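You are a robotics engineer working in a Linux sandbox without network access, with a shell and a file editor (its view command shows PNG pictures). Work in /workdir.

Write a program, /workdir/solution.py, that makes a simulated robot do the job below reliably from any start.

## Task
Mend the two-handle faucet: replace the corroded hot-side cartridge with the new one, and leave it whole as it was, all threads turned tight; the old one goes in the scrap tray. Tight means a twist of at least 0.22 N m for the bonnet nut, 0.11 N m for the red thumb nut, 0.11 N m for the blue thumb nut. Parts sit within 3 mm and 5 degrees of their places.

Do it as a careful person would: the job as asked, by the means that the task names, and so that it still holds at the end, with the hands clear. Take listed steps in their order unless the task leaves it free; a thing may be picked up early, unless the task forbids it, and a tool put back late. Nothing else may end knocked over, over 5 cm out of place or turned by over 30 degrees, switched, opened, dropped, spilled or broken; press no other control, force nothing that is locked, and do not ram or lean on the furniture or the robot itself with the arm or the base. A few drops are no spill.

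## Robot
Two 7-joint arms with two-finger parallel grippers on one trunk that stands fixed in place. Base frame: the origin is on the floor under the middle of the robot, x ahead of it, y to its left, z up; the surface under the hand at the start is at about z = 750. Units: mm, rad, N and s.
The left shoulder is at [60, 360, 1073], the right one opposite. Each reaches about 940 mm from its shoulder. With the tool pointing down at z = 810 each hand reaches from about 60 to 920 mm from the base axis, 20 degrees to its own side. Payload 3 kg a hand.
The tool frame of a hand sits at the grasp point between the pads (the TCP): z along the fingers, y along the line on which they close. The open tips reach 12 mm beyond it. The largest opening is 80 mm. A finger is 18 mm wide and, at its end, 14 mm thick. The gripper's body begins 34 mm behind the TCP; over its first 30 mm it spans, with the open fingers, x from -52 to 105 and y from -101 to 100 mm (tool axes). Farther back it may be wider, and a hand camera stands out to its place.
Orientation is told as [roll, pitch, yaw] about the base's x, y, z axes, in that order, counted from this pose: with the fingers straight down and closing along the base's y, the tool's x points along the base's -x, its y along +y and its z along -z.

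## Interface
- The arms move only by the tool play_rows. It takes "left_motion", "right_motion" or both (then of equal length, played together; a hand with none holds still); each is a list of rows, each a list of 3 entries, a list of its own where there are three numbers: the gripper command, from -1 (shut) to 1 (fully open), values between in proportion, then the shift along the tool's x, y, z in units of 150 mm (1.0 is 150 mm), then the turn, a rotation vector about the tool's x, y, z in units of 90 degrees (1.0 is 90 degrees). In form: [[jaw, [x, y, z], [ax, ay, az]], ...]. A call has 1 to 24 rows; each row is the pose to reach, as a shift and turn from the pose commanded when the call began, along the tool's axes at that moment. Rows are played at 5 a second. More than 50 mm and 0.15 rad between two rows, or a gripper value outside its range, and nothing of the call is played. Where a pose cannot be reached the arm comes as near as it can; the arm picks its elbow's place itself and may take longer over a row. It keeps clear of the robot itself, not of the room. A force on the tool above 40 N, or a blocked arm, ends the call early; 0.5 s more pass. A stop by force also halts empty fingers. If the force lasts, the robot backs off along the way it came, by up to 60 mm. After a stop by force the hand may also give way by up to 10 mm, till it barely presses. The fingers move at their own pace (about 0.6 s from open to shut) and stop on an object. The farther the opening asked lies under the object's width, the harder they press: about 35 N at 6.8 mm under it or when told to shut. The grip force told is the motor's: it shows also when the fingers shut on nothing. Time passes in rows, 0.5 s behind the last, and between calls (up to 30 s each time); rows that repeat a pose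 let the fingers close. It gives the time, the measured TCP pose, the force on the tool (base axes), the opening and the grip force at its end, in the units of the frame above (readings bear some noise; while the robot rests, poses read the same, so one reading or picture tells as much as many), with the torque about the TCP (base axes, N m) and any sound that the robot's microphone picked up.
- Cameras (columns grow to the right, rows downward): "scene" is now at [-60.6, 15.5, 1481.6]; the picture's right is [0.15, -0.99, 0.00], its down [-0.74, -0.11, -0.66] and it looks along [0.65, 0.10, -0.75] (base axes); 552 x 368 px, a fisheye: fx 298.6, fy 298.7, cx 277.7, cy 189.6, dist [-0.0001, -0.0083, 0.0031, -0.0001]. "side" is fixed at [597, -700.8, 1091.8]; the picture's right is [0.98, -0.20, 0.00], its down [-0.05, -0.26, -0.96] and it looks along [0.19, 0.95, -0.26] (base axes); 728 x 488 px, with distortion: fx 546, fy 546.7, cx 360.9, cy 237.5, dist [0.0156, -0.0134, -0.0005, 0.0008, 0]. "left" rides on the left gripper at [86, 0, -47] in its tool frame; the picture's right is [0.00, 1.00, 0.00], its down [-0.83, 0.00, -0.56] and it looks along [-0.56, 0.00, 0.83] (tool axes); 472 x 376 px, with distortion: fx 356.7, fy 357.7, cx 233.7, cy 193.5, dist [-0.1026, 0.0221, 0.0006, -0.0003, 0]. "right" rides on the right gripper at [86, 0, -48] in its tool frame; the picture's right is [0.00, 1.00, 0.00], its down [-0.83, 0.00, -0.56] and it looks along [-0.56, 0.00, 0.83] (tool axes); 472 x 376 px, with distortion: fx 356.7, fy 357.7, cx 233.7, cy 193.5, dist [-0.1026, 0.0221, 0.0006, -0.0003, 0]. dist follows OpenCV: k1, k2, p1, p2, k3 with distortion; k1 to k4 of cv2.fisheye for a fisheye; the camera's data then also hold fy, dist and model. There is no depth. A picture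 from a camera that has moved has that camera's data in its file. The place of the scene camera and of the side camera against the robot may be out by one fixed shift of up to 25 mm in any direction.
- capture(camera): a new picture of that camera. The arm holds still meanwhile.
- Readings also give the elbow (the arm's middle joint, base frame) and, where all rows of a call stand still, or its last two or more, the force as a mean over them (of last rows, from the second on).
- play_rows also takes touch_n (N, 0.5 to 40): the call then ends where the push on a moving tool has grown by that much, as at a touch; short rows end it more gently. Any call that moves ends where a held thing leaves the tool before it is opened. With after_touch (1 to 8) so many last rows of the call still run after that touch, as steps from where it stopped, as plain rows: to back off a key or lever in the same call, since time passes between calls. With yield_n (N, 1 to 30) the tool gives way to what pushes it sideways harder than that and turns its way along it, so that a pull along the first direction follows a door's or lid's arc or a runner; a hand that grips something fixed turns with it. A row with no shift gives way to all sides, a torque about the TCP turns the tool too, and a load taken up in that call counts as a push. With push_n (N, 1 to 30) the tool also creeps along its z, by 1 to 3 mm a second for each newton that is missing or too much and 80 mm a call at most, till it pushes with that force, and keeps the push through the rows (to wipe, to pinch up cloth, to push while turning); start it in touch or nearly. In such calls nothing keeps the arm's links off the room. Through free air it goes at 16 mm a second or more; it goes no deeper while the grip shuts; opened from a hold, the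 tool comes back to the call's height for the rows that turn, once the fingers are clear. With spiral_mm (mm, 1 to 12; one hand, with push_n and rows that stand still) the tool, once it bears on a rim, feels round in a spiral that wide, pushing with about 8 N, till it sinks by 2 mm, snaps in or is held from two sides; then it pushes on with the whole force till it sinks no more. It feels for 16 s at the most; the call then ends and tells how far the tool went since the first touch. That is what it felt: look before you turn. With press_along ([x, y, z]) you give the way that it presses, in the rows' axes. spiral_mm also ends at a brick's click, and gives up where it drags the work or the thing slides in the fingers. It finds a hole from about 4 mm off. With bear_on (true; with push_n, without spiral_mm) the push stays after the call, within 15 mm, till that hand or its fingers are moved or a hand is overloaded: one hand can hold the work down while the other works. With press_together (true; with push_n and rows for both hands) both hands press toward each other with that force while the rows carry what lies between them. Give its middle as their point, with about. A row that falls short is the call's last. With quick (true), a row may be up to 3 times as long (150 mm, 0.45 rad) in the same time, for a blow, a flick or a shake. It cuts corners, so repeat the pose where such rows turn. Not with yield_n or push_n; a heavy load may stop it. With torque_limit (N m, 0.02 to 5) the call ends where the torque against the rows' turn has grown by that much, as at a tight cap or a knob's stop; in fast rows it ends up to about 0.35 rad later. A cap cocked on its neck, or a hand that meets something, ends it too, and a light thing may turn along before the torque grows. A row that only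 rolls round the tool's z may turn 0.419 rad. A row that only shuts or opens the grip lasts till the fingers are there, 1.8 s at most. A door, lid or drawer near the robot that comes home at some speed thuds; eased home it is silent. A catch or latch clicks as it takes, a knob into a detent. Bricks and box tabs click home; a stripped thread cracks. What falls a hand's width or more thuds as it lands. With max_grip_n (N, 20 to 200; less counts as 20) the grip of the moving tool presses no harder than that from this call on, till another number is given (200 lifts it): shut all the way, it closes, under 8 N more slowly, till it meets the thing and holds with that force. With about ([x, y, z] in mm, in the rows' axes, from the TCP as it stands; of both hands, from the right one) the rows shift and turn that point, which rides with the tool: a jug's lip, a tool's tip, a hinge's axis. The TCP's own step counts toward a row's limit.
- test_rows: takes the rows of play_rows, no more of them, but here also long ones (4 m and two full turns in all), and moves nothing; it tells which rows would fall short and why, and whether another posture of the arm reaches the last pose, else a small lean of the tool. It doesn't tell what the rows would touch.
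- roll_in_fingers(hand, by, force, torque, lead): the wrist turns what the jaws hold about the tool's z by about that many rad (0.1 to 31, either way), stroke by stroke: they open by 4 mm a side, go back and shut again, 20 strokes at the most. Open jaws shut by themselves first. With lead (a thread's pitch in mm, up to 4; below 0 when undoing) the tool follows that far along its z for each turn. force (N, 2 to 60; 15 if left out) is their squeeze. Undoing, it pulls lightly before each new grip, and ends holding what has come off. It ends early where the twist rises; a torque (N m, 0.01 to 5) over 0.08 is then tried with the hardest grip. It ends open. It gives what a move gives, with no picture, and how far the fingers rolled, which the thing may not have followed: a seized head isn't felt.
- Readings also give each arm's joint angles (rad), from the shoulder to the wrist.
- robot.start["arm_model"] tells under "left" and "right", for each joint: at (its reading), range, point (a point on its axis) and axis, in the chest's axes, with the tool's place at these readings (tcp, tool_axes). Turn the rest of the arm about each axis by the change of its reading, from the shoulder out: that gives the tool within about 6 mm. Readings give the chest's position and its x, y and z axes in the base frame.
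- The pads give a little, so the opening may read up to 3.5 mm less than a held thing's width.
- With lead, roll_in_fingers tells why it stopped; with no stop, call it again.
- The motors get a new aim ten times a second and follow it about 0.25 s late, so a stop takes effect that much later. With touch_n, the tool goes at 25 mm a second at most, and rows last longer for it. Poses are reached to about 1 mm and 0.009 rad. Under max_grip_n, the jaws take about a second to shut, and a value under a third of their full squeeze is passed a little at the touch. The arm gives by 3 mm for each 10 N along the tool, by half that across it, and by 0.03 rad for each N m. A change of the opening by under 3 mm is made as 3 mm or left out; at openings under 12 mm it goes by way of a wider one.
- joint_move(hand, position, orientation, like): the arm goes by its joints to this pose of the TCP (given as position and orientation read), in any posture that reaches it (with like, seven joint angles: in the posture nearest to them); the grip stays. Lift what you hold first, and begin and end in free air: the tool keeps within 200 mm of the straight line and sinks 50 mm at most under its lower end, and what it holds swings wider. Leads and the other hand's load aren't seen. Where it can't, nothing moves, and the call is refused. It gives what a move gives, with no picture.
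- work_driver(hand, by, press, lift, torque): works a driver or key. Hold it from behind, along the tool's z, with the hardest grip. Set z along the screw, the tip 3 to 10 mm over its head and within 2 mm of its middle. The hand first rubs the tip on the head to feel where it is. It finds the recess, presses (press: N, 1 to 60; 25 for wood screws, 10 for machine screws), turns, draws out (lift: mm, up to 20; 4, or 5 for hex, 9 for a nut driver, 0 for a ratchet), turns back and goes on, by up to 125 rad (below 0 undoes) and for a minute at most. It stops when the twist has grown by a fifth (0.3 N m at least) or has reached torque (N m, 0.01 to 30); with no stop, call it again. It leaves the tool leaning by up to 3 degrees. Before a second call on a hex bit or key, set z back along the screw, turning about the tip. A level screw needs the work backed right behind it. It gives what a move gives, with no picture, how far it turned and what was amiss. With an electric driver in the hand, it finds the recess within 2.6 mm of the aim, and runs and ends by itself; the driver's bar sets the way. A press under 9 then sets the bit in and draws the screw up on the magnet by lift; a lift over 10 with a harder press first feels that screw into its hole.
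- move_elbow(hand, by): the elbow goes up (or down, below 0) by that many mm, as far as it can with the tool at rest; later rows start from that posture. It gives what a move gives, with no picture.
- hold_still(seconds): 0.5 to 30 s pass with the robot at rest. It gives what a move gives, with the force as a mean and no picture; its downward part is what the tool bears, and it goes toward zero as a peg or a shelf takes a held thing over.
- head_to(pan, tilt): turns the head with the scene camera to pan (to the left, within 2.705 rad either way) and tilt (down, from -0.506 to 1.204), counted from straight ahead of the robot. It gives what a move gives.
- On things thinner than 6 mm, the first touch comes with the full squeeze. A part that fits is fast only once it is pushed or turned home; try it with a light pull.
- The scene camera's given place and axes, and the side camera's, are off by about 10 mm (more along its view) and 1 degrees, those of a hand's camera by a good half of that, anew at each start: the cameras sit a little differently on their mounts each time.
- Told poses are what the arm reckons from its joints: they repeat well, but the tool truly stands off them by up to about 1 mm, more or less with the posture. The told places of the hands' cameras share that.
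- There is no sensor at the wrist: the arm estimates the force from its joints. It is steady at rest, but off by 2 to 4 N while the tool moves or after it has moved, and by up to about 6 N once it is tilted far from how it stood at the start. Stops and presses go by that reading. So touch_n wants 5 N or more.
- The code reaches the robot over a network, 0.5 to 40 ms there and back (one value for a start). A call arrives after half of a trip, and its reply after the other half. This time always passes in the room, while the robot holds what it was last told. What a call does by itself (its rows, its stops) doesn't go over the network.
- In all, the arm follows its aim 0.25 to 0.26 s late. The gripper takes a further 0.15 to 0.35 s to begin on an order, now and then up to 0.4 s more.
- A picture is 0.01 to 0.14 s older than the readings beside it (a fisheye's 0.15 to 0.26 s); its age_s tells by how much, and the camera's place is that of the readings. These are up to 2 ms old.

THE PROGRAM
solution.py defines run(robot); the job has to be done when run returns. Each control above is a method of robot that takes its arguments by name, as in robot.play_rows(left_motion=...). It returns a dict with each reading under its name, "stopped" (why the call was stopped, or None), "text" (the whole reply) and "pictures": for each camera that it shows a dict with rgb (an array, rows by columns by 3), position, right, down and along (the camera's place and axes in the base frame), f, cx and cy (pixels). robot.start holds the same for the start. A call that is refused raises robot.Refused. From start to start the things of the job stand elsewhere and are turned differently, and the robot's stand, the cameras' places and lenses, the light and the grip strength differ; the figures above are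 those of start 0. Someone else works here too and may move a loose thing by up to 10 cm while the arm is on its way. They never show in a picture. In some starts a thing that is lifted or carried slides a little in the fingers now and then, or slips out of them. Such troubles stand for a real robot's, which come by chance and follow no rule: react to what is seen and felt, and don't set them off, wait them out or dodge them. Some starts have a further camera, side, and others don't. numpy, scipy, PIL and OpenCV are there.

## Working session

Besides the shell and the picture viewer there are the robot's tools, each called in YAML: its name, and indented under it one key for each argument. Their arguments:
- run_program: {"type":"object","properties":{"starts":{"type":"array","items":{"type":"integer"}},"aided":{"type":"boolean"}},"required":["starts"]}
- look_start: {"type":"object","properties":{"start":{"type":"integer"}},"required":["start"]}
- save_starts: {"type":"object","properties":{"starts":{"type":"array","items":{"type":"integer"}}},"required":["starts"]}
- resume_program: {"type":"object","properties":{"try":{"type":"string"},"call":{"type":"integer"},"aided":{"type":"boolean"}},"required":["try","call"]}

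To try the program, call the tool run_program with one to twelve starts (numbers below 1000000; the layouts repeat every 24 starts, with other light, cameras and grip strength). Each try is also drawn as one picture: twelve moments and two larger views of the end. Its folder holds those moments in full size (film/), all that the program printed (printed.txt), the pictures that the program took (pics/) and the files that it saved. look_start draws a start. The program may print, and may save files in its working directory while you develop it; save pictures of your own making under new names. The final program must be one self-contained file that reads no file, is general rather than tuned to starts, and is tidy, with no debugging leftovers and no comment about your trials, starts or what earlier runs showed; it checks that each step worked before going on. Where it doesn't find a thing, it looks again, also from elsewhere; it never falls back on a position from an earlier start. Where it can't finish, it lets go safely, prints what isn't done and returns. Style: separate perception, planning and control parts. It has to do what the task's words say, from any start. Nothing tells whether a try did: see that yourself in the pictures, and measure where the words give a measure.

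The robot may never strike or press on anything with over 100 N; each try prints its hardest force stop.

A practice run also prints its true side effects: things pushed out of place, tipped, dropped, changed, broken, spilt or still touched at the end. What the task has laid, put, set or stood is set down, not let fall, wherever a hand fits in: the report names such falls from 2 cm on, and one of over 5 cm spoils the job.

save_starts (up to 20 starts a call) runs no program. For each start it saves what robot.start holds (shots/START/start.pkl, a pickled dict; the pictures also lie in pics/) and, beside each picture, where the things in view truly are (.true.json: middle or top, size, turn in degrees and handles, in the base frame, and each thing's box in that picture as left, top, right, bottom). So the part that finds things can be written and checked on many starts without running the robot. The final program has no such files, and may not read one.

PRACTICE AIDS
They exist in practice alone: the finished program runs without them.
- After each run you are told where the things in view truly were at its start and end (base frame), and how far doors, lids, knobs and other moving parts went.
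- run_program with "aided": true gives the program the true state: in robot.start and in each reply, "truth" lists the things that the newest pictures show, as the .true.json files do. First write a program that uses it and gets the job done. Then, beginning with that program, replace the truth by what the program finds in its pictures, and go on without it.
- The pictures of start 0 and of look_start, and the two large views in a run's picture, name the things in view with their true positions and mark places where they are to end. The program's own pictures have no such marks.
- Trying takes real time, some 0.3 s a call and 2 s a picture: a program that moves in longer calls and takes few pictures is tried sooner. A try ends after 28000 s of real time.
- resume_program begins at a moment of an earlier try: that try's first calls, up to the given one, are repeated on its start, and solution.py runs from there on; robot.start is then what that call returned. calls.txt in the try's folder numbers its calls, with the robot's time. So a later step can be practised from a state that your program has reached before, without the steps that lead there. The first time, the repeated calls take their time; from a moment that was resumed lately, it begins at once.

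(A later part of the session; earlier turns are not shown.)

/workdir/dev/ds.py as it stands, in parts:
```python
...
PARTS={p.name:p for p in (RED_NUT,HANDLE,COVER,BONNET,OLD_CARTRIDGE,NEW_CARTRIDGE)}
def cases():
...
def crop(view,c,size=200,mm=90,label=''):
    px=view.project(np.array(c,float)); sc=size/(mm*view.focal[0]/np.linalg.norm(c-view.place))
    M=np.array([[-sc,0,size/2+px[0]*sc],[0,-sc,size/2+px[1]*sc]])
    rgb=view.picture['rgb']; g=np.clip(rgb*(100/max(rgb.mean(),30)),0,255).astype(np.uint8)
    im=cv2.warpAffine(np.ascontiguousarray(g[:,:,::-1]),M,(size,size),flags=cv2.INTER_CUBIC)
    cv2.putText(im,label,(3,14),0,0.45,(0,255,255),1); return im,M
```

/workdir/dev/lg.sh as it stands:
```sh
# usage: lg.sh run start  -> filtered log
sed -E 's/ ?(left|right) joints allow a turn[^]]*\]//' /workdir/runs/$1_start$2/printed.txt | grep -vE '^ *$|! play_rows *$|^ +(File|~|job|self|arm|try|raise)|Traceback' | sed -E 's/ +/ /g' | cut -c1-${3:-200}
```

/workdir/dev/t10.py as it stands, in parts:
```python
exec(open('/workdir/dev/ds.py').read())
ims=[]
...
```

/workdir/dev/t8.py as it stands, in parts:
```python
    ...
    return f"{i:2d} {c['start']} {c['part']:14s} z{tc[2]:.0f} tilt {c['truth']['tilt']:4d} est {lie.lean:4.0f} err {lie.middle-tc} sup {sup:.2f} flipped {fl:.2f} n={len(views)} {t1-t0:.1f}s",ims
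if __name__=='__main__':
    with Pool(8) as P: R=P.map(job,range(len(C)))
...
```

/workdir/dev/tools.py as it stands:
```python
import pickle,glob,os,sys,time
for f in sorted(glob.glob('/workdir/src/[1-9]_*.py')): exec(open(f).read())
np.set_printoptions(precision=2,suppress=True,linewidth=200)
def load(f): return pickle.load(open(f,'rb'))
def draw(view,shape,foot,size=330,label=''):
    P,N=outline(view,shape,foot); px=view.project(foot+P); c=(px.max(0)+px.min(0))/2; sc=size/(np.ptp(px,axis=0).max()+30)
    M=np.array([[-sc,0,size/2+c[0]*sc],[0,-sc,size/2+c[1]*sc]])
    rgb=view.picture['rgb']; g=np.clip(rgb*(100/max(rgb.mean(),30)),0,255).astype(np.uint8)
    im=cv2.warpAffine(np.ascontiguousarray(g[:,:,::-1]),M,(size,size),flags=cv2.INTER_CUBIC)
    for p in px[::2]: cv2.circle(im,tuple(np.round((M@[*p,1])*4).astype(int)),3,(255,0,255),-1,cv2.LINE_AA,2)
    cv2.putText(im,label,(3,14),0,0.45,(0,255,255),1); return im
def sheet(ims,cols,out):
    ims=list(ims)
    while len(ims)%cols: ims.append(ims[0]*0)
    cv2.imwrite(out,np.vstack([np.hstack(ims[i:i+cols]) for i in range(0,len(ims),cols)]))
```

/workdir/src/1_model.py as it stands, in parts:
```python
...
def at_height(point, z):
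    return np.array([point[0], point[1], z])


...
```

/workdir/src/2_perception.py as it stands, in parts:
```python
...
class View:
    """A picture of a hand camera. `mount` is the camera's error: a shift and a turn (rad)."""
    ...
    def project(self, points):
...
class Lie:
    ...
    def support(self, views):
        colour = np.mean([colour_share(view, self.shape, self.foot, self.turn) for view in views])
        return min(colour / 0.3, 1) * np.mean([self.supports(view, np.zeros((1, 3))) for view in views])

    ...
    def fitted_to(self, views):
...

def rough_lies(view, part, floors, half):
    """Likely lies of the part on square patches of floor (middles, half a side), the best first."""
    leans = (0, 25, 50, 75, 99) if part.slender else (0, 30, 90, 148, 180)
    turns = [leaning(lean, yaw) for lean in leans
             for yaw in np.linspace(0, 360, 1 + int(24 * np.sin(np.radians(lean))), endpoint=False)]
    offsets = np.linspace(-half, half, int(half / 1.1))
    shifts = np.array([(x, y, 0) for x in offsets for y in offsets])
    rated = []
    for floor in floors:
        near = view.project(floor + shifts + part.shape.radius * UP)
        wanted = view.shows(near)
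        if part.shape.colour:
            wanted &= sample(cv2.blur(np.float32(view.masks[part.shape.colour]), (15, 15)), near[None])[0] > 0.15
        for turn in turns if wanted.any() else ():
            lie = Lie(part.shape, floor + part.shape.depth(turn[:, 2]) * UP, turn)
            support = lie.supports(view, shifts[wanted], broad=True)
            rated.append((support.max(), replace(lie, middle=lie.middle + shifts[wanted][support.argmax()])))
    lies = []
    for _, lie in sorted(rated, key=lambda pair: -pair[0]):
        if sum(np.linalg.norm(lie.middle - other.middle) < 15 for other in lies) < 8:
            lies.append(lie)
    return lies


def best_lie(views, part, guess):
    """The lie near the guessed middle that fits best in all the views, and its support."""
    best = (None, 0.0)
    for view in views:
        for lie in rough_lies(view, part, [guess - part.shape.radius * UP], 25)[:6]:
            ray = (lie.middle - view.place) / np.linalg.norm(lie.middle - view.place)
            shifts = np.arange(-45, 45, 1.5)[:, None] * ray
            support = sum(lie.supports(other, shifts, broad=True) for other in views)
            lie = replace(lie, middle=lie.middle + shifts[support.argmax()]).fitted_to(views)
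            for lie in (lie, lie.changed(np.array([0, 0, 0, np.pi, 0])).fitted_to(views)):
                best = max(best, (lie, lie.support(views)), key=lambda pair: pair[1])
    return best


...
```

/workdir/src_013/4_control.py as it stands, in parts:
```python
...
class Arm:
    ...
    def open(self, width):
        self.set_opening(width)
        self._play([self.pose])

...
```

View /workdir/pics/held.png

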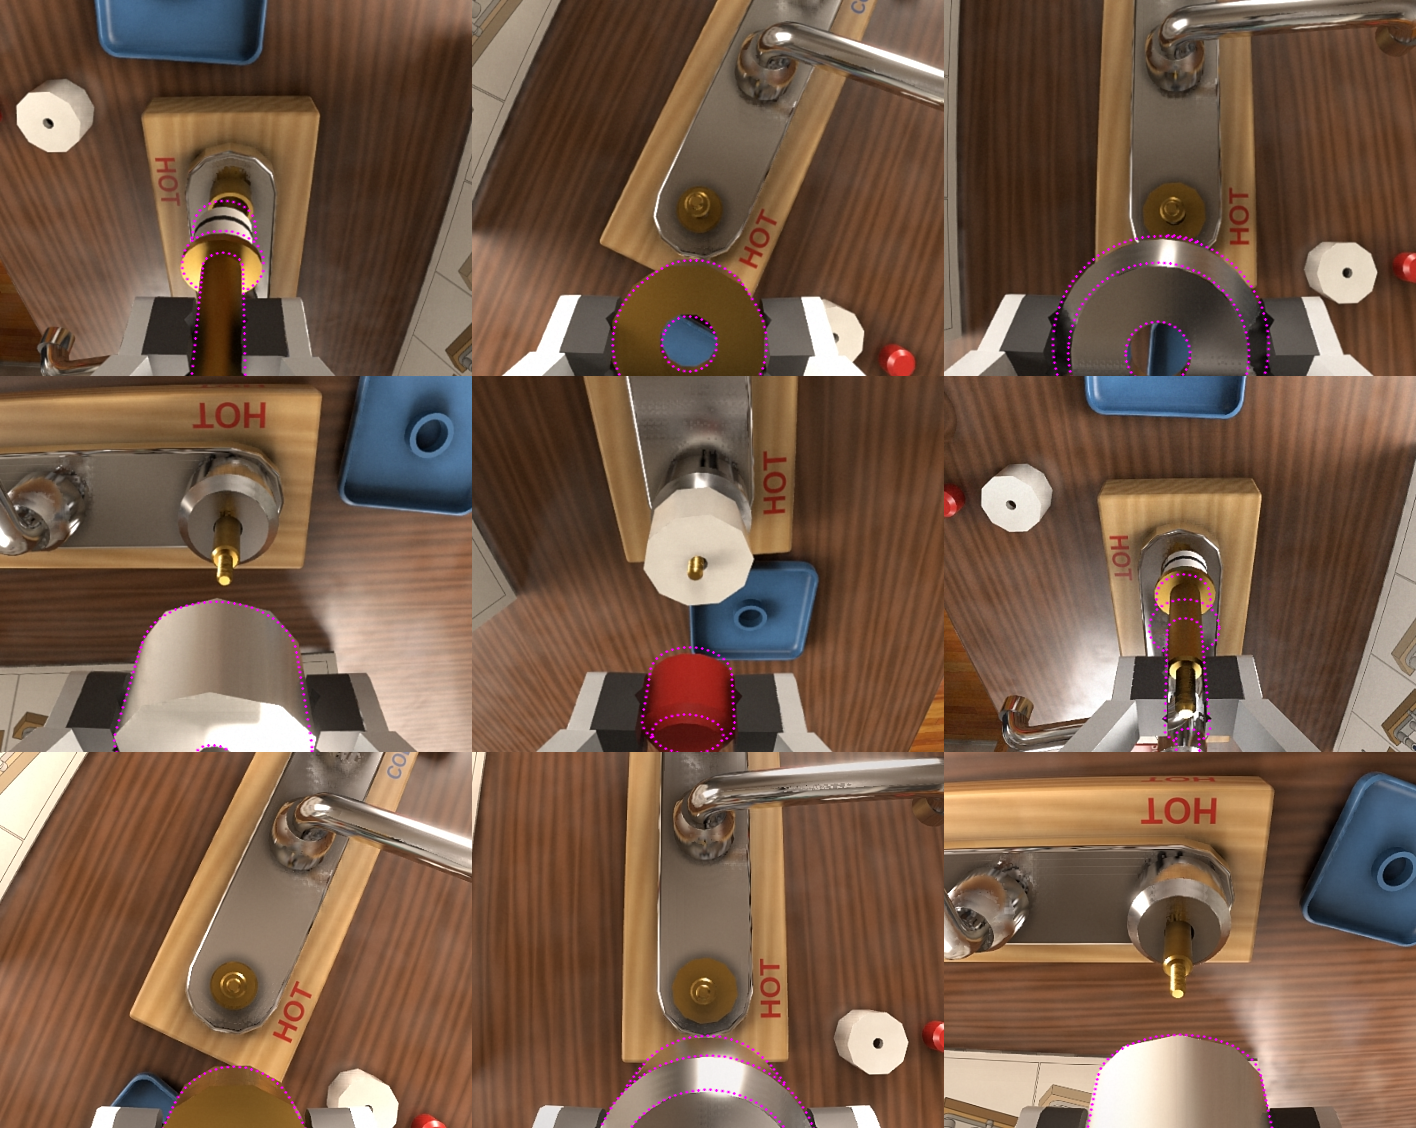

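```bash
cd /workdir; echo 8; bash dev/lg.sh 013 8 170 | grep -E 'STEP|T .*(red|faucet ha|trim|bonnet)' | awk '$1>80 && $1<345' | grep -vE 'bonnet nu\(77' | head -60; echo 34;  bash dev/lg.sh 015 34 200 | tail -40; grep -l crack runs/*/printed.txt; head -c 900 runs/016_start3/printed.txt
```

```text
8
 82.0 #60 T red thumb(774,112,879 y-176 t0)
 83.4 #62 T red thumb(773,112,885 y-177 t0)
 84.3 #63 T red thumb(774,113,904 y-177 t0)
 85.9 #64 T red thumb(774,112,904 y103 t0)
 88.2 #65 T red thumb(594,150,904 y103 t0)
 90.2 #66 T red thumb(593,150,774 y103 t0)
 92.4 #67 T red thumb(594,150,759 y103 t0)
 94.5 #69 STEP take off the handle rt=366
 103.8 #77 T faucet ha(773,112,859 y-90 t0)
 105.4 #78 T faucet ha(773,112,909 y-90 t0)
 106.9 #79 T faucet ha(652,150,909 y-90 t0)
 108.2 #80 T faucet ha(653,150,779 y-90 t0)
 110.3 #81 T faucet ha(653,150,764 y-90 t0)
 112.3 #83 STEP take off the trim cover rt=418
 125.5 #93 T trim cove(773,113,824 y-90 t0)
 127.6 #94 T trim cove(773,112,911 y-90 t0)
 129.4 #95 T trim cove(593,210,911 y-90 t0)
 130.8 #96 T trim cove(592,210,781 y-90 t0)
 132.9 #97 T trim cove(593,211,767 y-90 t0)
 134.9 #99 STEP take off the bonnet nut rt=479
 274.0 #187 T bonnet nu(592,281,903 y-105 t8)
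 275.3 #188 T bonnet nu(592,281,772 y-105 t7)
 277.3 #189 T bonnet nu(592,281,761 y-104 t4)
 278.6 #190 T bonnet nu(593,281,759 y-104 t0)
 280.4 #192 STEP take out the old cartridge rt=985
 304.9 #206 STEP put the old cartridge in the scrap tray rt=1043
34
 452.3 #345 T red thumb(596,195,758 y100 t0) corroded (782,161,838 y-81 t0)
 452.3 #345 DROP red thumb nut lift rel hot [-177.1 33.1] z 758.0 from 3.0 tilt 0 yaw 100.0
 453.8 #347 best_match S1red [596. 195. 749.8] 8 -> ([597.8 195.9 749.8],0.87) p54
 456.0 #350 best_match S1red [597.8 195.9 749.8] 6 -> ([597.2 194.7 749.8],0.85) p55
 459.5 #352 feel L P[597.2 194.7 765.8]y1 -> True pt=[596.8 194.8 766.1] e=[-0.4 0.1 0.3] lead=0.0 gap=36.3 F=[-1.2 -0.1 1.1] Mz=0.06
 461.5 #353 close_on L red thumb nut [597.2 194.7 749.8] 0.96 -> True pt=[597.2 194.8 766.1] e=[-0.4 0.1 0.3] lead=0.4 gap=21.1 F=[-1.2 -0.1 1.1] Mz=0.07 hang=16.3
 463.2 #354 T red thumb(596,194,778 y100 t0)
 464.5 #355 T red thumb(596,194,903 y100 t0)
 466.5 #356 ! play_rows heard: thud
 469.0 #358 T red thumb(695,263,758 y100 t0)
 469.0 #358 DROP red thumb nut table rel hot [-78.1 101.1] z 758.0 from 119.0 tilt 0 yaw 100.0
 470.4 #360 best_match S1red [695. 263. 749.8] 8 -> ([696.4 265.4 749.8],0.90) p57
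 472.6 #363 best_match S1red [696.4 265.4 749.8] 6 -> ([695.9 263.4 749.8],0.95) p58
 475.4 #365 feel L P[695.9 263.4 765.8]y31 -> True pt=[695.2 264.2 764.9] e=[-0.7 0.8 -0.8] lead=0.0 gap=36.3 F=[-1.3 1.1 0.9] Mz=0.1
 476.9 #366 close_on L red thumb nut [695.9 263.4 749.8] 30.96 -> True pt=[695.4 264.3 765.1] e=[-0.6 0.8 -0.7] lead=0.1 gap=20.9 F=[-1.3 0.9 0.7] Mz=0.13 hang=15.3
 477.9 #367 T red thumb(696,263,778 y100 t1)
 479.2 #368 T red thumb(695,263,904 y100 t1)
 480.5 #369 T red thumb(772,157,904 y100 t1)
 482.7 #370 ! play_rows heard: thud, thud
 485.2 #372 T red thumb(568,295,11 y105 t86)
 485.2 #372 DROP red thumb nut stem rel hot [-205.1 133.1] z 11.0 from 132.0 tilt 86 yaw 105.0
 488.6 #375 best_match S3brass [769.8 309.9 753.8] 8 -> ([772.9 308.3 753.8],0.82) p60
 490.4 #378 best_match S3brass [772.9 308.3 753.8] 6 -> ([773.1 306.8 753.8],0.83) p61
 495.0 #380 feel L P[773.1 306.8 801.8]y-89 -> True pt=[772.8 307.4 801.1] e=[-0.3 0.6 -0.7] lead=0.0 gap=25.7 F=[-0.8 1.1 1.5] Mz=0.18
 496.5 #381 close_on L new cartridge [773.1 306.8 753.8] -89.04 -> True pt=[772.8 306.8 801.2] e=[-0.3 0.6 -0.5] lead=0.6 gap=11.4 F=[-0.9 0.9 1.5] Mz=0.19 hang=47.5
 497.5 #382 T new cartr(773,308,811 y28 t0)
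 498.8 #383 T new cartr(772,307,932 y28 t0)
 500.2 #384 ! play_rows left hand out of reach, approached as far as the arm can: row 3 (row 3: the arm is stretched; short by 8.0 mm and 0.0 rad) heard: thud
 502.8 #386 T new cartr(826,268,767 y27 t76)
 502.8 #386 DROP new cartridge table rel hot [ 52.9 106.1] z 767.0 from 65.0 tilt 76 yaw 27.0
 503.7 #387 ! play_rows left hand out of reach, approached as far as the arm can: row 1 (row 1: the arm is stretched; short by 22.0 mm and 0.0 rad)
 503.7 #387 view trouble the left arm cannot reach that far
 506.6 #390 VIEW new cartridge p63
 509.2 #393 VIEW new cartridge p64
 512.8 #396 VIEW new cartridge p65
The faucet is mended and the old cartridge is in the scrap tray.
 517.1 #399 ! play_rows left hand out of reach, approached as far as the arm can: row 1 (row 1: the arm is stretched; short by 3.0 mm and 0.209 rad)
<run_path>.Trouble: the left arm cannot reach that far
<run_path>.Trouble: the left arm cannot reach that far
 517.1 #399 END rt=1189
(600, 0) -225 left hand would fall short: row 4, 5, 6, 7 (row 4: joint 7 at its end (1 is at the shoulder); short by 9.0 mm and 0.89 rad; another posture of the arm reaches the last pose)
(600, 0) -200 left hand would fall short: row 5, 6, 7, 8, 9, 10, 11, 12 (row 5: joint 7 at its end (1 is at the shoulder); short by 6.0 mm and 0.611 rad; another posture of the arm reaches the last pose)
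(600, 0) -180 left hand would fall short: row 5, 6, 7, 8, 9, 10, 11, 12 (row 5: joint 7 at its end (1 is at the shoulder); short by 10.0 mm and 0.96 rad; another posture of the arm reaches the last pose)
(600, 0) -150 every row is in reach
(600, 0) -120 every row is in reach
(600, 0) -90 left hand would fall short: row 8, 9, 10, 11, 12 (row 8: the arm would meet the other arm; short by 1.0 mm and 0.122 rad; no clear posture reaches the last pose from here; it does with the tool turned by [0.0, -0.052, -
```

```bash
cd /workdir; bash dev/lg.sh 014 2 220 | tail -45; bash dev/lg.sh 013 4 200 | tail -22
```

```text
 0.0 #0 T blue thum(773,-42,874 y-90 t0) two-handl(730,60,816 y-90 t0) new cartr(771,292,790 y-1 t0) trim cove(773,162,818 y-90 t0) faucet ha(773,162,852 y-90 t0) trim cove(773,-42,818 y-90 t0) faucet ha(773,-42,852 y-90
 3.0 #2 best_match S1red [757.8 155.4 866. ] 8 -> ([763.4 154.5 866. ],0.82) p0
 3.0 #2 best_match S2 [763.4 154.5 839. ] 3 -> ([763.6 154.6 839. ],0.71) p0
 5.2 #4 T spares di(771,292,757 y-91 t0)
 5.2 #4 best_match S1red [763.4 154.5 866. ] 30 -> ([765.9 155.9 866. ],0.92) p1
 6.3 #6 best_match S1red [765.9 155.9 866. ] 30 -> ([766.1 156.8 866. ],0.93) p2
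 8.7 #9 best_match S1red [764.9 156.5 866. ] 30 -> ([777.3 151.9 866. ],0.97) p3
 9.8 #11 best_match S1red [773.4 160.4 866. ] 10 -> ([773.6 160.5 866. ],0.95) p4
 12.8 #14 best_match S1red [773.4 160.4 866. ] 10 -> ([773.4 160.9 866. ],0.92) p5
 14.5 #17 best_match S1red [773.4 160.6 866. ] 10 -> ([773.2 161. 866. ],0.95) p6
 16.9 #20 best_match S1red [773.4 160.7 866. ] 10 -> ([773.5 161. 866. ],0.96) p7
 20.4 #22 feel L P[773.4 160.8 873. ]y-186 -> False pt=[773.4 160.8 895.9] e=[0. 0. 0.] lead=0.0 gap=0.0 F=[-0.7 0.6 0.2] Mz=0.28
 22.7 #24 feel L P[773.4 160.8 873. ]y-186 -> False pt=[773.3 160.8 895.9] e=[-0.1 0. 0. ] lead=0.0 gap=0.0 F=[-0.4 -1.4 0.4] Mz=0.04
 23.5 #25 feel_top [773.4 160.8 866. ] -> 883.60 
 23.5 #25 finish 866.60 -> 0.53 mount=[4.9 6. 5.4] [-0. 0.1 -0.1] foot=[773.4 160.8 866.6]
 27.9 #29 best_match S1blue [771.8 -41.2 866.6] 8 -> ([771.9 -41.5 866.6],0.88) p8
 27.9 #29 best_match S2 [771.9 -41.5 839.6] 3 -> ([771.9 -41.7 839.6],0.78) p8
 27.9 #29 best_match S1blue [725.6 185.6 866.6] 8 -> ([731.3 184.7 866.6],0.14) p8
 27.9 #29 best_match S2 [731.3 184.7 839.6] 3 -> ([727.7 183.7 839.6],0.12) p8
 27.9 #29 best_match S1blue [1010.7 106.5 866.6] 8 -> ([1023.4 106.2 866.6],0.33) p8
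 27.9 #29 best_match S2 [1023.4 106.2 839.6] 3 -> ([1023.1 106.6 839.6],0.16) p8
 30.0 #31 spot_vessel spares dish 750.60 -> ([766.4 290.8 754.6],True) 
 31.9 #33 best_match S1red [773.4 160.8 866.6] 8 -> ([773.2 160.7 866.6],0.93) p10
 35.0 #35 feel L P[773.2 160.7 880.6]y0 -> True pt=[773.3 160.8 880. ] e=[ 0.1 0.1 -0.6] lead=0.0 gap=36.0 F=[-1.4 -0.6 0.5] Mz=0.16
 36.1 #36 close_on L red thumb nut [773.2 160.7 866.6] 0.00 30.00 -> True pt=[773.2 161.1 880. ] e=[ 0.1 0.4 -0.6] lead=-0.1 gap=21.3 F=[-1.3 0.3 0.4] Mz=0.09 hang=13.4
 65.5 #68 A nut=-11 body=(730.0, 60.0, -90.0)
 91.7 #100 B nut=-18 body=(730.0, 60.0, -90.0)
 110.4 #111 C nut=-11 body=(730.0, 60.0, -90.0)
 122.5 #121 D nut=-14 body=(730.0, 60.0, -90.0)
 134.0 #131 E nut=-41 body=(730.0, 61.0, -91.0)
The faucet is mended and the old cartridge is in the scrap tray.
 142.6 #136 END rt=386
 0.0 #0 T blue thum(773,-42,874 y-90 t0) two-handl(730,60,816 y-90 t0) new cartr(760,301,790 y-31 t0) trim cove(773,162,818 y-90 t0) faucet ha(773,162,852 y-90 t0) trim cove(773,-42,818 y-90 t0) fauce
 0.0 #0 STEP find the faucet rt=0
 2.4 #1 best_match S1red [772.6 157.5 866. ] 8 -> ([777.2 156.3 866. ],0.86) p0
 2.4 #1 best_match S2 [777.2 156.3 839. ] 3 -> ([777.6 156.2 839. ],0.73) p0
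 2.4 #1 best_match S1red [689.9 -26.1 866. ] 8 -> ([685.5 -29.6 866. ],0.22) p0
 2.4 #1 best_match S2 [685.5 -29.6 839. ] 3 -> ([686.3 -29.8 839. ],0.17) p0
 4.6 #3 best_match S1red [777.2 156.3 866. ] 30 -> ([779.9 155.1 866. ],0.88) p1
 5.8 #5 best_match S1red [779.9 155.1 866. ] 30 -> ([778.9 155.6 866. ],0.92) p2
 8.2 #8 best_match S1red [779. 155.8 866. ] 30 -> ([778.9 165.6 866. ],0.94) p3
 9.3 #10 best_match S1red [774.1 160.7 866. ] 10 -> ([774.1 160.2 866. ],0.87) p4
 12.2 #13 best_match S1red [774.1 160.6 866. ] 10 -> ([773. 162.2 866. ],0.67) p5
 13.9 #16 best_match S1red [773.6 161.2 866. ] 10 -> ([773.9 161.8 866. ],0.91) p6
 16.2 #19 best_match S1red [773.7 161.3 866. ] 10 -> ([774.5 161.5 866. ],0.83) p7
 19.7 #21 feel L P[773.8 161.3 873. ]y-186 -> False pt=[773.9 160.9 895.3] e=[ 0.1 -0.4 0. ] lead=0.0 gap=0.0 F=[-1.6 1.3 1.5] Mz=0.17
 21.9 #23 feel L P[773.8 161.3 873. ]y-186 -> False pt=[774. 160.7 894.9] e=[ 0.2 -0.6 0. ] lead=0.0 gap=0.0 F=[-0.9 0.1 -0.1] Mz=0.09
 22.7 #24 feel_top [773.8 161.3 866. ] -> 882.80 
 22.7 #24 finish 865.80 -> 1.48 mount=[ 6. -3.9 -6.3] [ 0.2 -0.3 0.6] foot=[773.8 161.4 865.8]
Stopped: the views of the left camera disagree. Not done: find the faucet; take off the red thumb nut; take off the handle; take off the trim cover; take off the bonnet nut; take out the old cartridge
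 30.2 #28 END rt=102
```

```bash
cd /workdir; bash dev/lg.sh 015 34 200 | grep -nE 'STEP|DROP|!|T .*(faucet ha|trim|red th)' | sed -n 14,62p; python3 - <<'EOF'
import pickle,glob
for f in sorted(glob.glob('/workdir/runs/013_start8/p0*.pkl'))[8:]:
    d=pickle.load(open(f,'rb')); print(f[-8:-4],d['t'],[(t['name'][:8],t['centre']) for t in d['truth'] if t['name'].startswith(('red','faucet h','trim','bonnet')) and t['centre'][2]<800])
EOF
```

```text
49: 104.2 #80 T faucet ha(773,161,908 y-90 t0)
50: 105.6 #81 T faucet ha(652,198,908 y-90 t0)
51: 106.9 #82 T faucet ha(653,199,778 y-90 t0)
53: 109.0 #83 T faucet ha(653,199,764 y-90 t0)
59: 124.8 #95 T trim cove(774,162,824 y-90 t0)
60: 127.0 #96 T trim cove(774,162,912 y-90 t0)
61: 128.8 #97 T trim cove(591,258,911 y-90 t0)
62: 130.1 #98 T trim cove(592,259,780 y-90 t0)
64: 132.3 #99 T trim cove(593,260,767 y-90 t0)
105: 298.8 #210 ! play_rows heard: thud
107: 301.3 #212 DROP bonnet nut lift rel hot [-180.1 166.1] z 759.0 from 2.0 tilt 0 yaw -48.0
114: 313.6 #223 ! play_rows heard: thud
116: 316.1 #225 DROP bonnet nut table rel hot [-160.1 137.1] z 768.0 from 36.0 tilt 90 yaw -22.0
122: 338.1 #246 T faucet ha(652,196,763 y-90 t0)
125: 341.7 #248 T faucet ha(649,128,763 y-87 t0)
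127: 344.4 #250 T trim cove(593,259,786 y-90 t0)
128: 346.5 #251 ! play_rows heard: thud
129: 349.0 #253 T trim cove(606,262,766 y-89 t0)
130: 349.0 #253 DROP trim cover lift rel hot [-167.1 100.1] z 766.0 from 13.0 tilt 0 yaw -89.0
135: 358.1 #262 T trim cove(606,262,786 y-89 t0)
136: 359.6 #263 T trim cove(606,262,911 y-89 t0)
137: 361.6 #264 ! play_rows heard: thud, thud, thud
138: 364.1 #266 T trim cove(499,259,16 y-59 t0)
139: 364.1 #266 DROP trim cover table rel hot [-274.1 97.1] z 16.0 from 108.0 tilt 0 yaw -59.0
158: 410.0 #308 T faucet ha(650,128,783 y-87 t0)
159: 414.6 #311 T faucet ha(652,126,763 y-87 t0)
160: 414.6 #311 DROP handle lift rel hot [-121.1 -35.9] z 763.0 from 2.0 tilt 0 yaw -87.0
165: 423.8 #320 T faucet ha(652,126,784 y-88 t0)
166: 425.1 #321 T faucet ha(652,127,909 y-88 t0)
167: 427.1 #322 ! play_rows heard: thud
168: 429.6 #324 T faucet ha(676,140,763 y-87 t0)
169: 429.6 #324 DROP handle table rel hot [-97.1 -21.9] z 763.0 from 28.0 tilt 0 yaw -87.0
172: 434.2 #330 ! play_rows stopped in row 1 (left hand): the force on the tool passed its limit at 40 N (the readings are from after the stop); the commanded pose is now the measured one
175: 440.3 #335 T blue thum(775,-42,874 y-92 t0) two-handl(736,61,816 y-92 t0) trim cove(775,-42,818 y-92 t0) faucet ha(775,-42,852 y-92 t0)
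180: 447.6 #342 T red thumb(592,198,779 y100 t0)
181: 452.3 #345 T red thumb(596,195,758 y100 t0) corroded (782,161,838 y-81 t0)
182: 452.3 #345 DROP red thumb nut lift rel hot [-177.1 33.1] z 758.0 from 3.0 tilt 0 yaw 100.0
187: 463.2 #354 T red thumb(596,194,778 y100 t0)
188: 464.5 #355 T red thumb(596,194,903 y100 t0)
189: 466.5 #356 ! play_rows heard: thud
190: 469.0 #358 T red thumb(695,263,758 y100 t0)
191: 469.0 #358 DROP red thumb nut table rel hot [-78.1 101.1] z 758.0 from 119.0 tilt 0 yaw 100.0
196: 477.9 #367 T red thumb(696,263,778 y100 t1)
197: 479.2 #368 T red thumb(695,263,904 y100 t1)
198: 480.5 #369 T red thumb(772,157,904 y100 t1)
199: 482.7 #370 ! play_rows heard: thud, thud
200: 485.2 #372 T red thumb(568,295,11 y105 t86)
201: 485.2 #372 DROP red thumb nut stem rel hot [-205.1 133.1] z 11.0 from 132.0 tilt 86 yaw 105.0
208: 500.2 #384 ! play_rows left hand out of reach, approached as far as the arm can: row 3 (row 3: the arm is stretched; short by 8.0 mm and 0.0 rad) heard: thud
p009 30.7 []
p010 36.0 []
p011 97.4 [('red thum', [594.0, 150.0, 758.0])]
p012 117.3 [('faucet h', [653.0, 150.0, 763.0]), ('red thum', [594.0, 150.0, 758.0])]
p013 137.7 [('trim cov', [593.0, 211.0, 766.0]), ('faucet h', [653.0, 150.0, 763.0]), ('red thum', [621.0, 76.0, 758.0])]
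p014 287.1 [('trim cov', [593.0, 211.0, 766.0]), ('faucet h', [653.0, 150.0, 763.0]), ('red thum', [621.0, 76.0, 758.0])]
p015 315.3 [('trim cov', [593.0, 211.0, 766.0]), ('faucet h', [653.0, 150.0, 763.0]), ('red thum', [621.0, 76.0, 758.0])]
p016 316.7 [('trim cov', [593.0, 211.0, 766.0]), ('faucet h', [653.0, 150.0, 763.0]), ('red thum', [621.0, 76.0, 758.0])]
p017 319.6 [('trim cov', [593.0, 211.0, 766.0]), ('faucet h', [653.0, 150.0, 763.0]), ('red thum', [621.0, 76.0, 758.0])]
p018 320.7 [('trim cov', [593.0, 211.0, 766.0]), ('faucet h', [653.0, 150.0, 763.0]), ('red thum', [621.0, 76.0, 758.0])]
p019 323.6 [('trim cov', [593.0, 211.0, 766.0]), ('faucet h', [653.0, 150.0, 763.0]), ('red thum', [621.0, 76.0, 758.0])]
p020 325.3 [('trim cov', [593.0, 211.0, 766.0]), ('faucet h', [653.0, 150.0, 763.0]), ('bonnet n', [593.0, 281.0, 759.0]), ('red thum', [621.0, 76.0, 758.0])]
p021 327.5 [('trim cov', [593.0, 211.0, 766.0]), ('faucet h', [653.0, 150.0, 763.0]), ('red thum', [621.0, 76.0, 758.0])]
p022 332.0 [('trim cov', [593.0, 211.0, 766.0]), ('faucet h', [653.0, 150.0, 763.0]), ('red thum', [621.0, 76.0, 758.0])]
p023 333.4 [('trim cov', [593.0, 211.0, 766.0]), ('faucet h', [653.0, 150.0, 763.0]), ('red thum', [621.0, 76.0, 758.0])]
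p024 335.1 [('trim cov', [593.0, 211.0, 766.0]), ('faucet h', [653.0, 150.0, 763.0]), ('red thum', [621.0, 76.0, 758.0])]
```

```bash
cd /workdir; cat > dev/t11.py <<'EOF'
exec(open('/workdir/dev/ds.py').read())
cv2.setNumThreads(1)
from multiprocessing import Pool
C=cases()
src=open('/workdir/src/2_perception.py').read()
s=src[src.index('def rough_lies'):src.index('def best_lie')].replace("key=lambda pair: -pair[0]):","key=lambda pair: -pair[0])[:150]:")
exec(s)
def job(i):
    c=C[i]; part=PARTS[c['part']]; d=c['d'][0]; v=View(d['pic'],d['mount']); tc=np.array(c['truth']['centre'],float)
    t0=time.process_time()
    rng=np.random.default_rng(i); g=at_height(tc+rng.uniform(-60,60,3),750)
    body=[t for dd in c['d'] for t in dd['truth'] if t['name'].startswith('two-h')]
    mid=np.array([773,body[0]['centre'][1],750.]) if body else np.array([773,-999,750.])
    floors=[g+(x,y,0) for x in range(-200,201,50) for y in range(-200,201,50)]
    floors+=[f+44*UP for f in floors if abs(f[0]-mid[0])<75 and abs(f[1]-mid[1])<170]
    lies=rough_lies(v,part,floors,25); t1=time.process_time()
    res=[]
    for lie in lies[:24]:
        l=lie.fitted_to([v]); res.append((l.support([v]),lie.middle))
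    res.sort(key=lambda p:-p[0]); out=[]
    for s,m in res:
        if all(np.linalg.norm(v.project(m)-v.project(o))>20 for _,o in out): out.append((s,m))
    px=v.project(tc)
    txt=' '.join(f"{'*' if np.linalg.norm(v.project(m)-px)<20 else ''}{s:.2f}" for s,m in out[:6])
    ims=[crop(v,m,150,110,f"{i} {s:.2f}{'*' if np.linalg.norm(v.project(m)-px)<20 else ''}")[0] for s,m in out[:3]]
    while len(ims)<3: ims.append(np.zeros((150,150,3),np.uint8))
    return f"{i:2d} {c['start']} {c['part']:14s} z{tc[2]:.0f} tilt {c['truth']['tilt']:4d} {txt}   {t1-t0:.1f}s {time.process_time()-t1:.1f}s",ims
if __name__=='__main__':
    with Pool(2) as P: R=P.map(job,range(len(C)))
    for r in R: print(r[0])
    sheet([im for r in R for im in r[1]],12,'/workdir/pics/wide.png')
EOF
time python3 dev/t11.py
```

```text
 0 24 bonnet nut     z795 tilt    0 *0.86   2.7s 0.3s
 1 24 trim cover     z766 tilt  180 0.71 0.67 0.65 0.65 0.64 0.63   18.8s 0.5s
 2 25 bonnet nut     z770 tilt   24 *0.85 0.60 0.54 0.54 0.44   2.4s 0.5s
 3 25 trim cover     z773 tilt  154 *0.68 0.68 0.65 0.65 0.64 0.61   21.9s 0.9s
 4 25 handle         z785 tilt   90 *0.72 0.63 0.54 0.54 0.52 0.46   6.4s 0.6s
 5 25 red thumb nut  z794 tilt    0 *0.82   0.2s 0.4s
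 6 25 new cartridge  z771 tilt   93 *0.61 0.58 0.53 0.47 0.45 0.08   3.9s 0.5s
 7 26 bonnet nut     z768 tilt   90 0.67 *0.62 0.56 0.50 0.39   2.4s 0.4s
 8 26 trim cover     z766 tilt  180 0.75 0.70 *0.59 0.51 0.50   17.2s 0.5s
 9 26 handle         z773 tilt  146 *0.90 0.61 0.38 0.32 0.13   4.9s 0.4s
10 26 red thumb nut  z761 tilt   86 *0.74   0.1s 0.2s
11 26 new cartridge  z763 tilt   99 *0.45 0.44 0.33 0.19 0.05   4.6s 0.5s
12 27 bonnet nut     z759 tilt  180 *0.71 0.50 0.46 0.45 0.37 0.10   2.1s 0.4s
13 27 trim cover     z818 tilt    0 0.62 0.60 0.60 0.60 0.58 *0.58   22.5s 0.4s
14 27 handle         z763 tilt    0 *0.79 0.55 0.54 0.53 0.52 0.48   5.4s 0.4s
15 27 new cartridge  z785 tilt   46 *0.70 0.60 0.42 0.42 0.37 0.10   4.0s 0.5s
16 28 bonnet nut     z768 tilt  142 *0.83 0.60 0.57 0.54 0.54 0.50   2.6s 0.4s
17 28 trim cover     z775 tilt   90 0.58 *0.58 0.52 0.50 0.50 0.48   18.6s 0.4s
18 28 handle         z763 tilt    0 *0.82 0.52 0.49 0.48 0.33   4.0s 0.4s
19 28 red thumb nut  z794 tilt    0 *0.80   0.2s 0.4s
20 28 new cartridge  z759 tilt   99 *0.67 0.52 0.50 0.47 0.44 0.40   5.3s 0.5s
21 29 trim cover     z766 tilt  180 0.73 0.70 0.68 *0.67 0.66 0.65   19.5s 0.5s
22 29 handle         z852 tilt    2 *0.65 0.49 0.45 0.44 0.44 0.40   4.9s 0.4s
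23 29 red thumb nut  z794 tilt    0 *0.59   0.2s 0.3s
24 30 bonnet nut     z767 tilt   33 *0.90 0.56 0.51 0.32 0.23   1.9s 0.4s
25 30 trim cover     z774 tilt  147 *0.74 0.64 0.64 0.62 0.58 0.49   18.0s 0.5s
26 30 handle         z763 tilt    0 *0.80 0.64 0.52 0.18   5.2s 0.4s
27 30 red thumb nut  z758 tilt    0 *0.72   0.3s 0.3s
28 30 new cartridge  z791 tilt   17 *0.66 0.50 0.44 0.43 0.38 0.30   3.6s 0.5s
29 31 handle         z763 tilt  180 *0.77 0.67 0.59 0.58 0.58 0.50   4.0s 0.5s
30 31 red thumb nut  z759 tilt  180 *0.87 0.53 0.28   0.2s 0.4s
31 31 new cartridge  z759 tilt   99 *0.60 0.46 0.41   1.4s 0.5s
32 33 bonnet nut     z759 tilt  180 *0.67 0.65 0.59 0.57 0.48 0.09   3.8s 0.5s
33 34 bonnet nut     z768 tilt   90 *0.72 0.58 0.53 0.51 0.50 0.50   4.0s 0.5s
34 34 new cartridge  z767 tilt   76 *0.67 0.49 0.46 0.33 0.15   4.4s 0.6s
35 35 bonnet nut     z767 tilt   90 *0.71 0.66 0.55 0.52 0.50 0.49   1.7s 0.5s
36 35 trim cover     z774 tilt  147 *0.76 0.70 0.62 0.60 0.54   19.5s 0.4s
37 35 handle         z763 tilt    0 *0.79 0.63 0.61 0.53   5.2s 0.4s
38 35 red thumb nut  z761 tilt   90 *0.75 0.58 0.38   1.0s 0.4s
39 35 new cartridge  z759 tilt   99 0.29 0.25 0.04   3.7s 0.5s
real	2m33.604s
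user	4m32.707s
sys	0m0.257s
```

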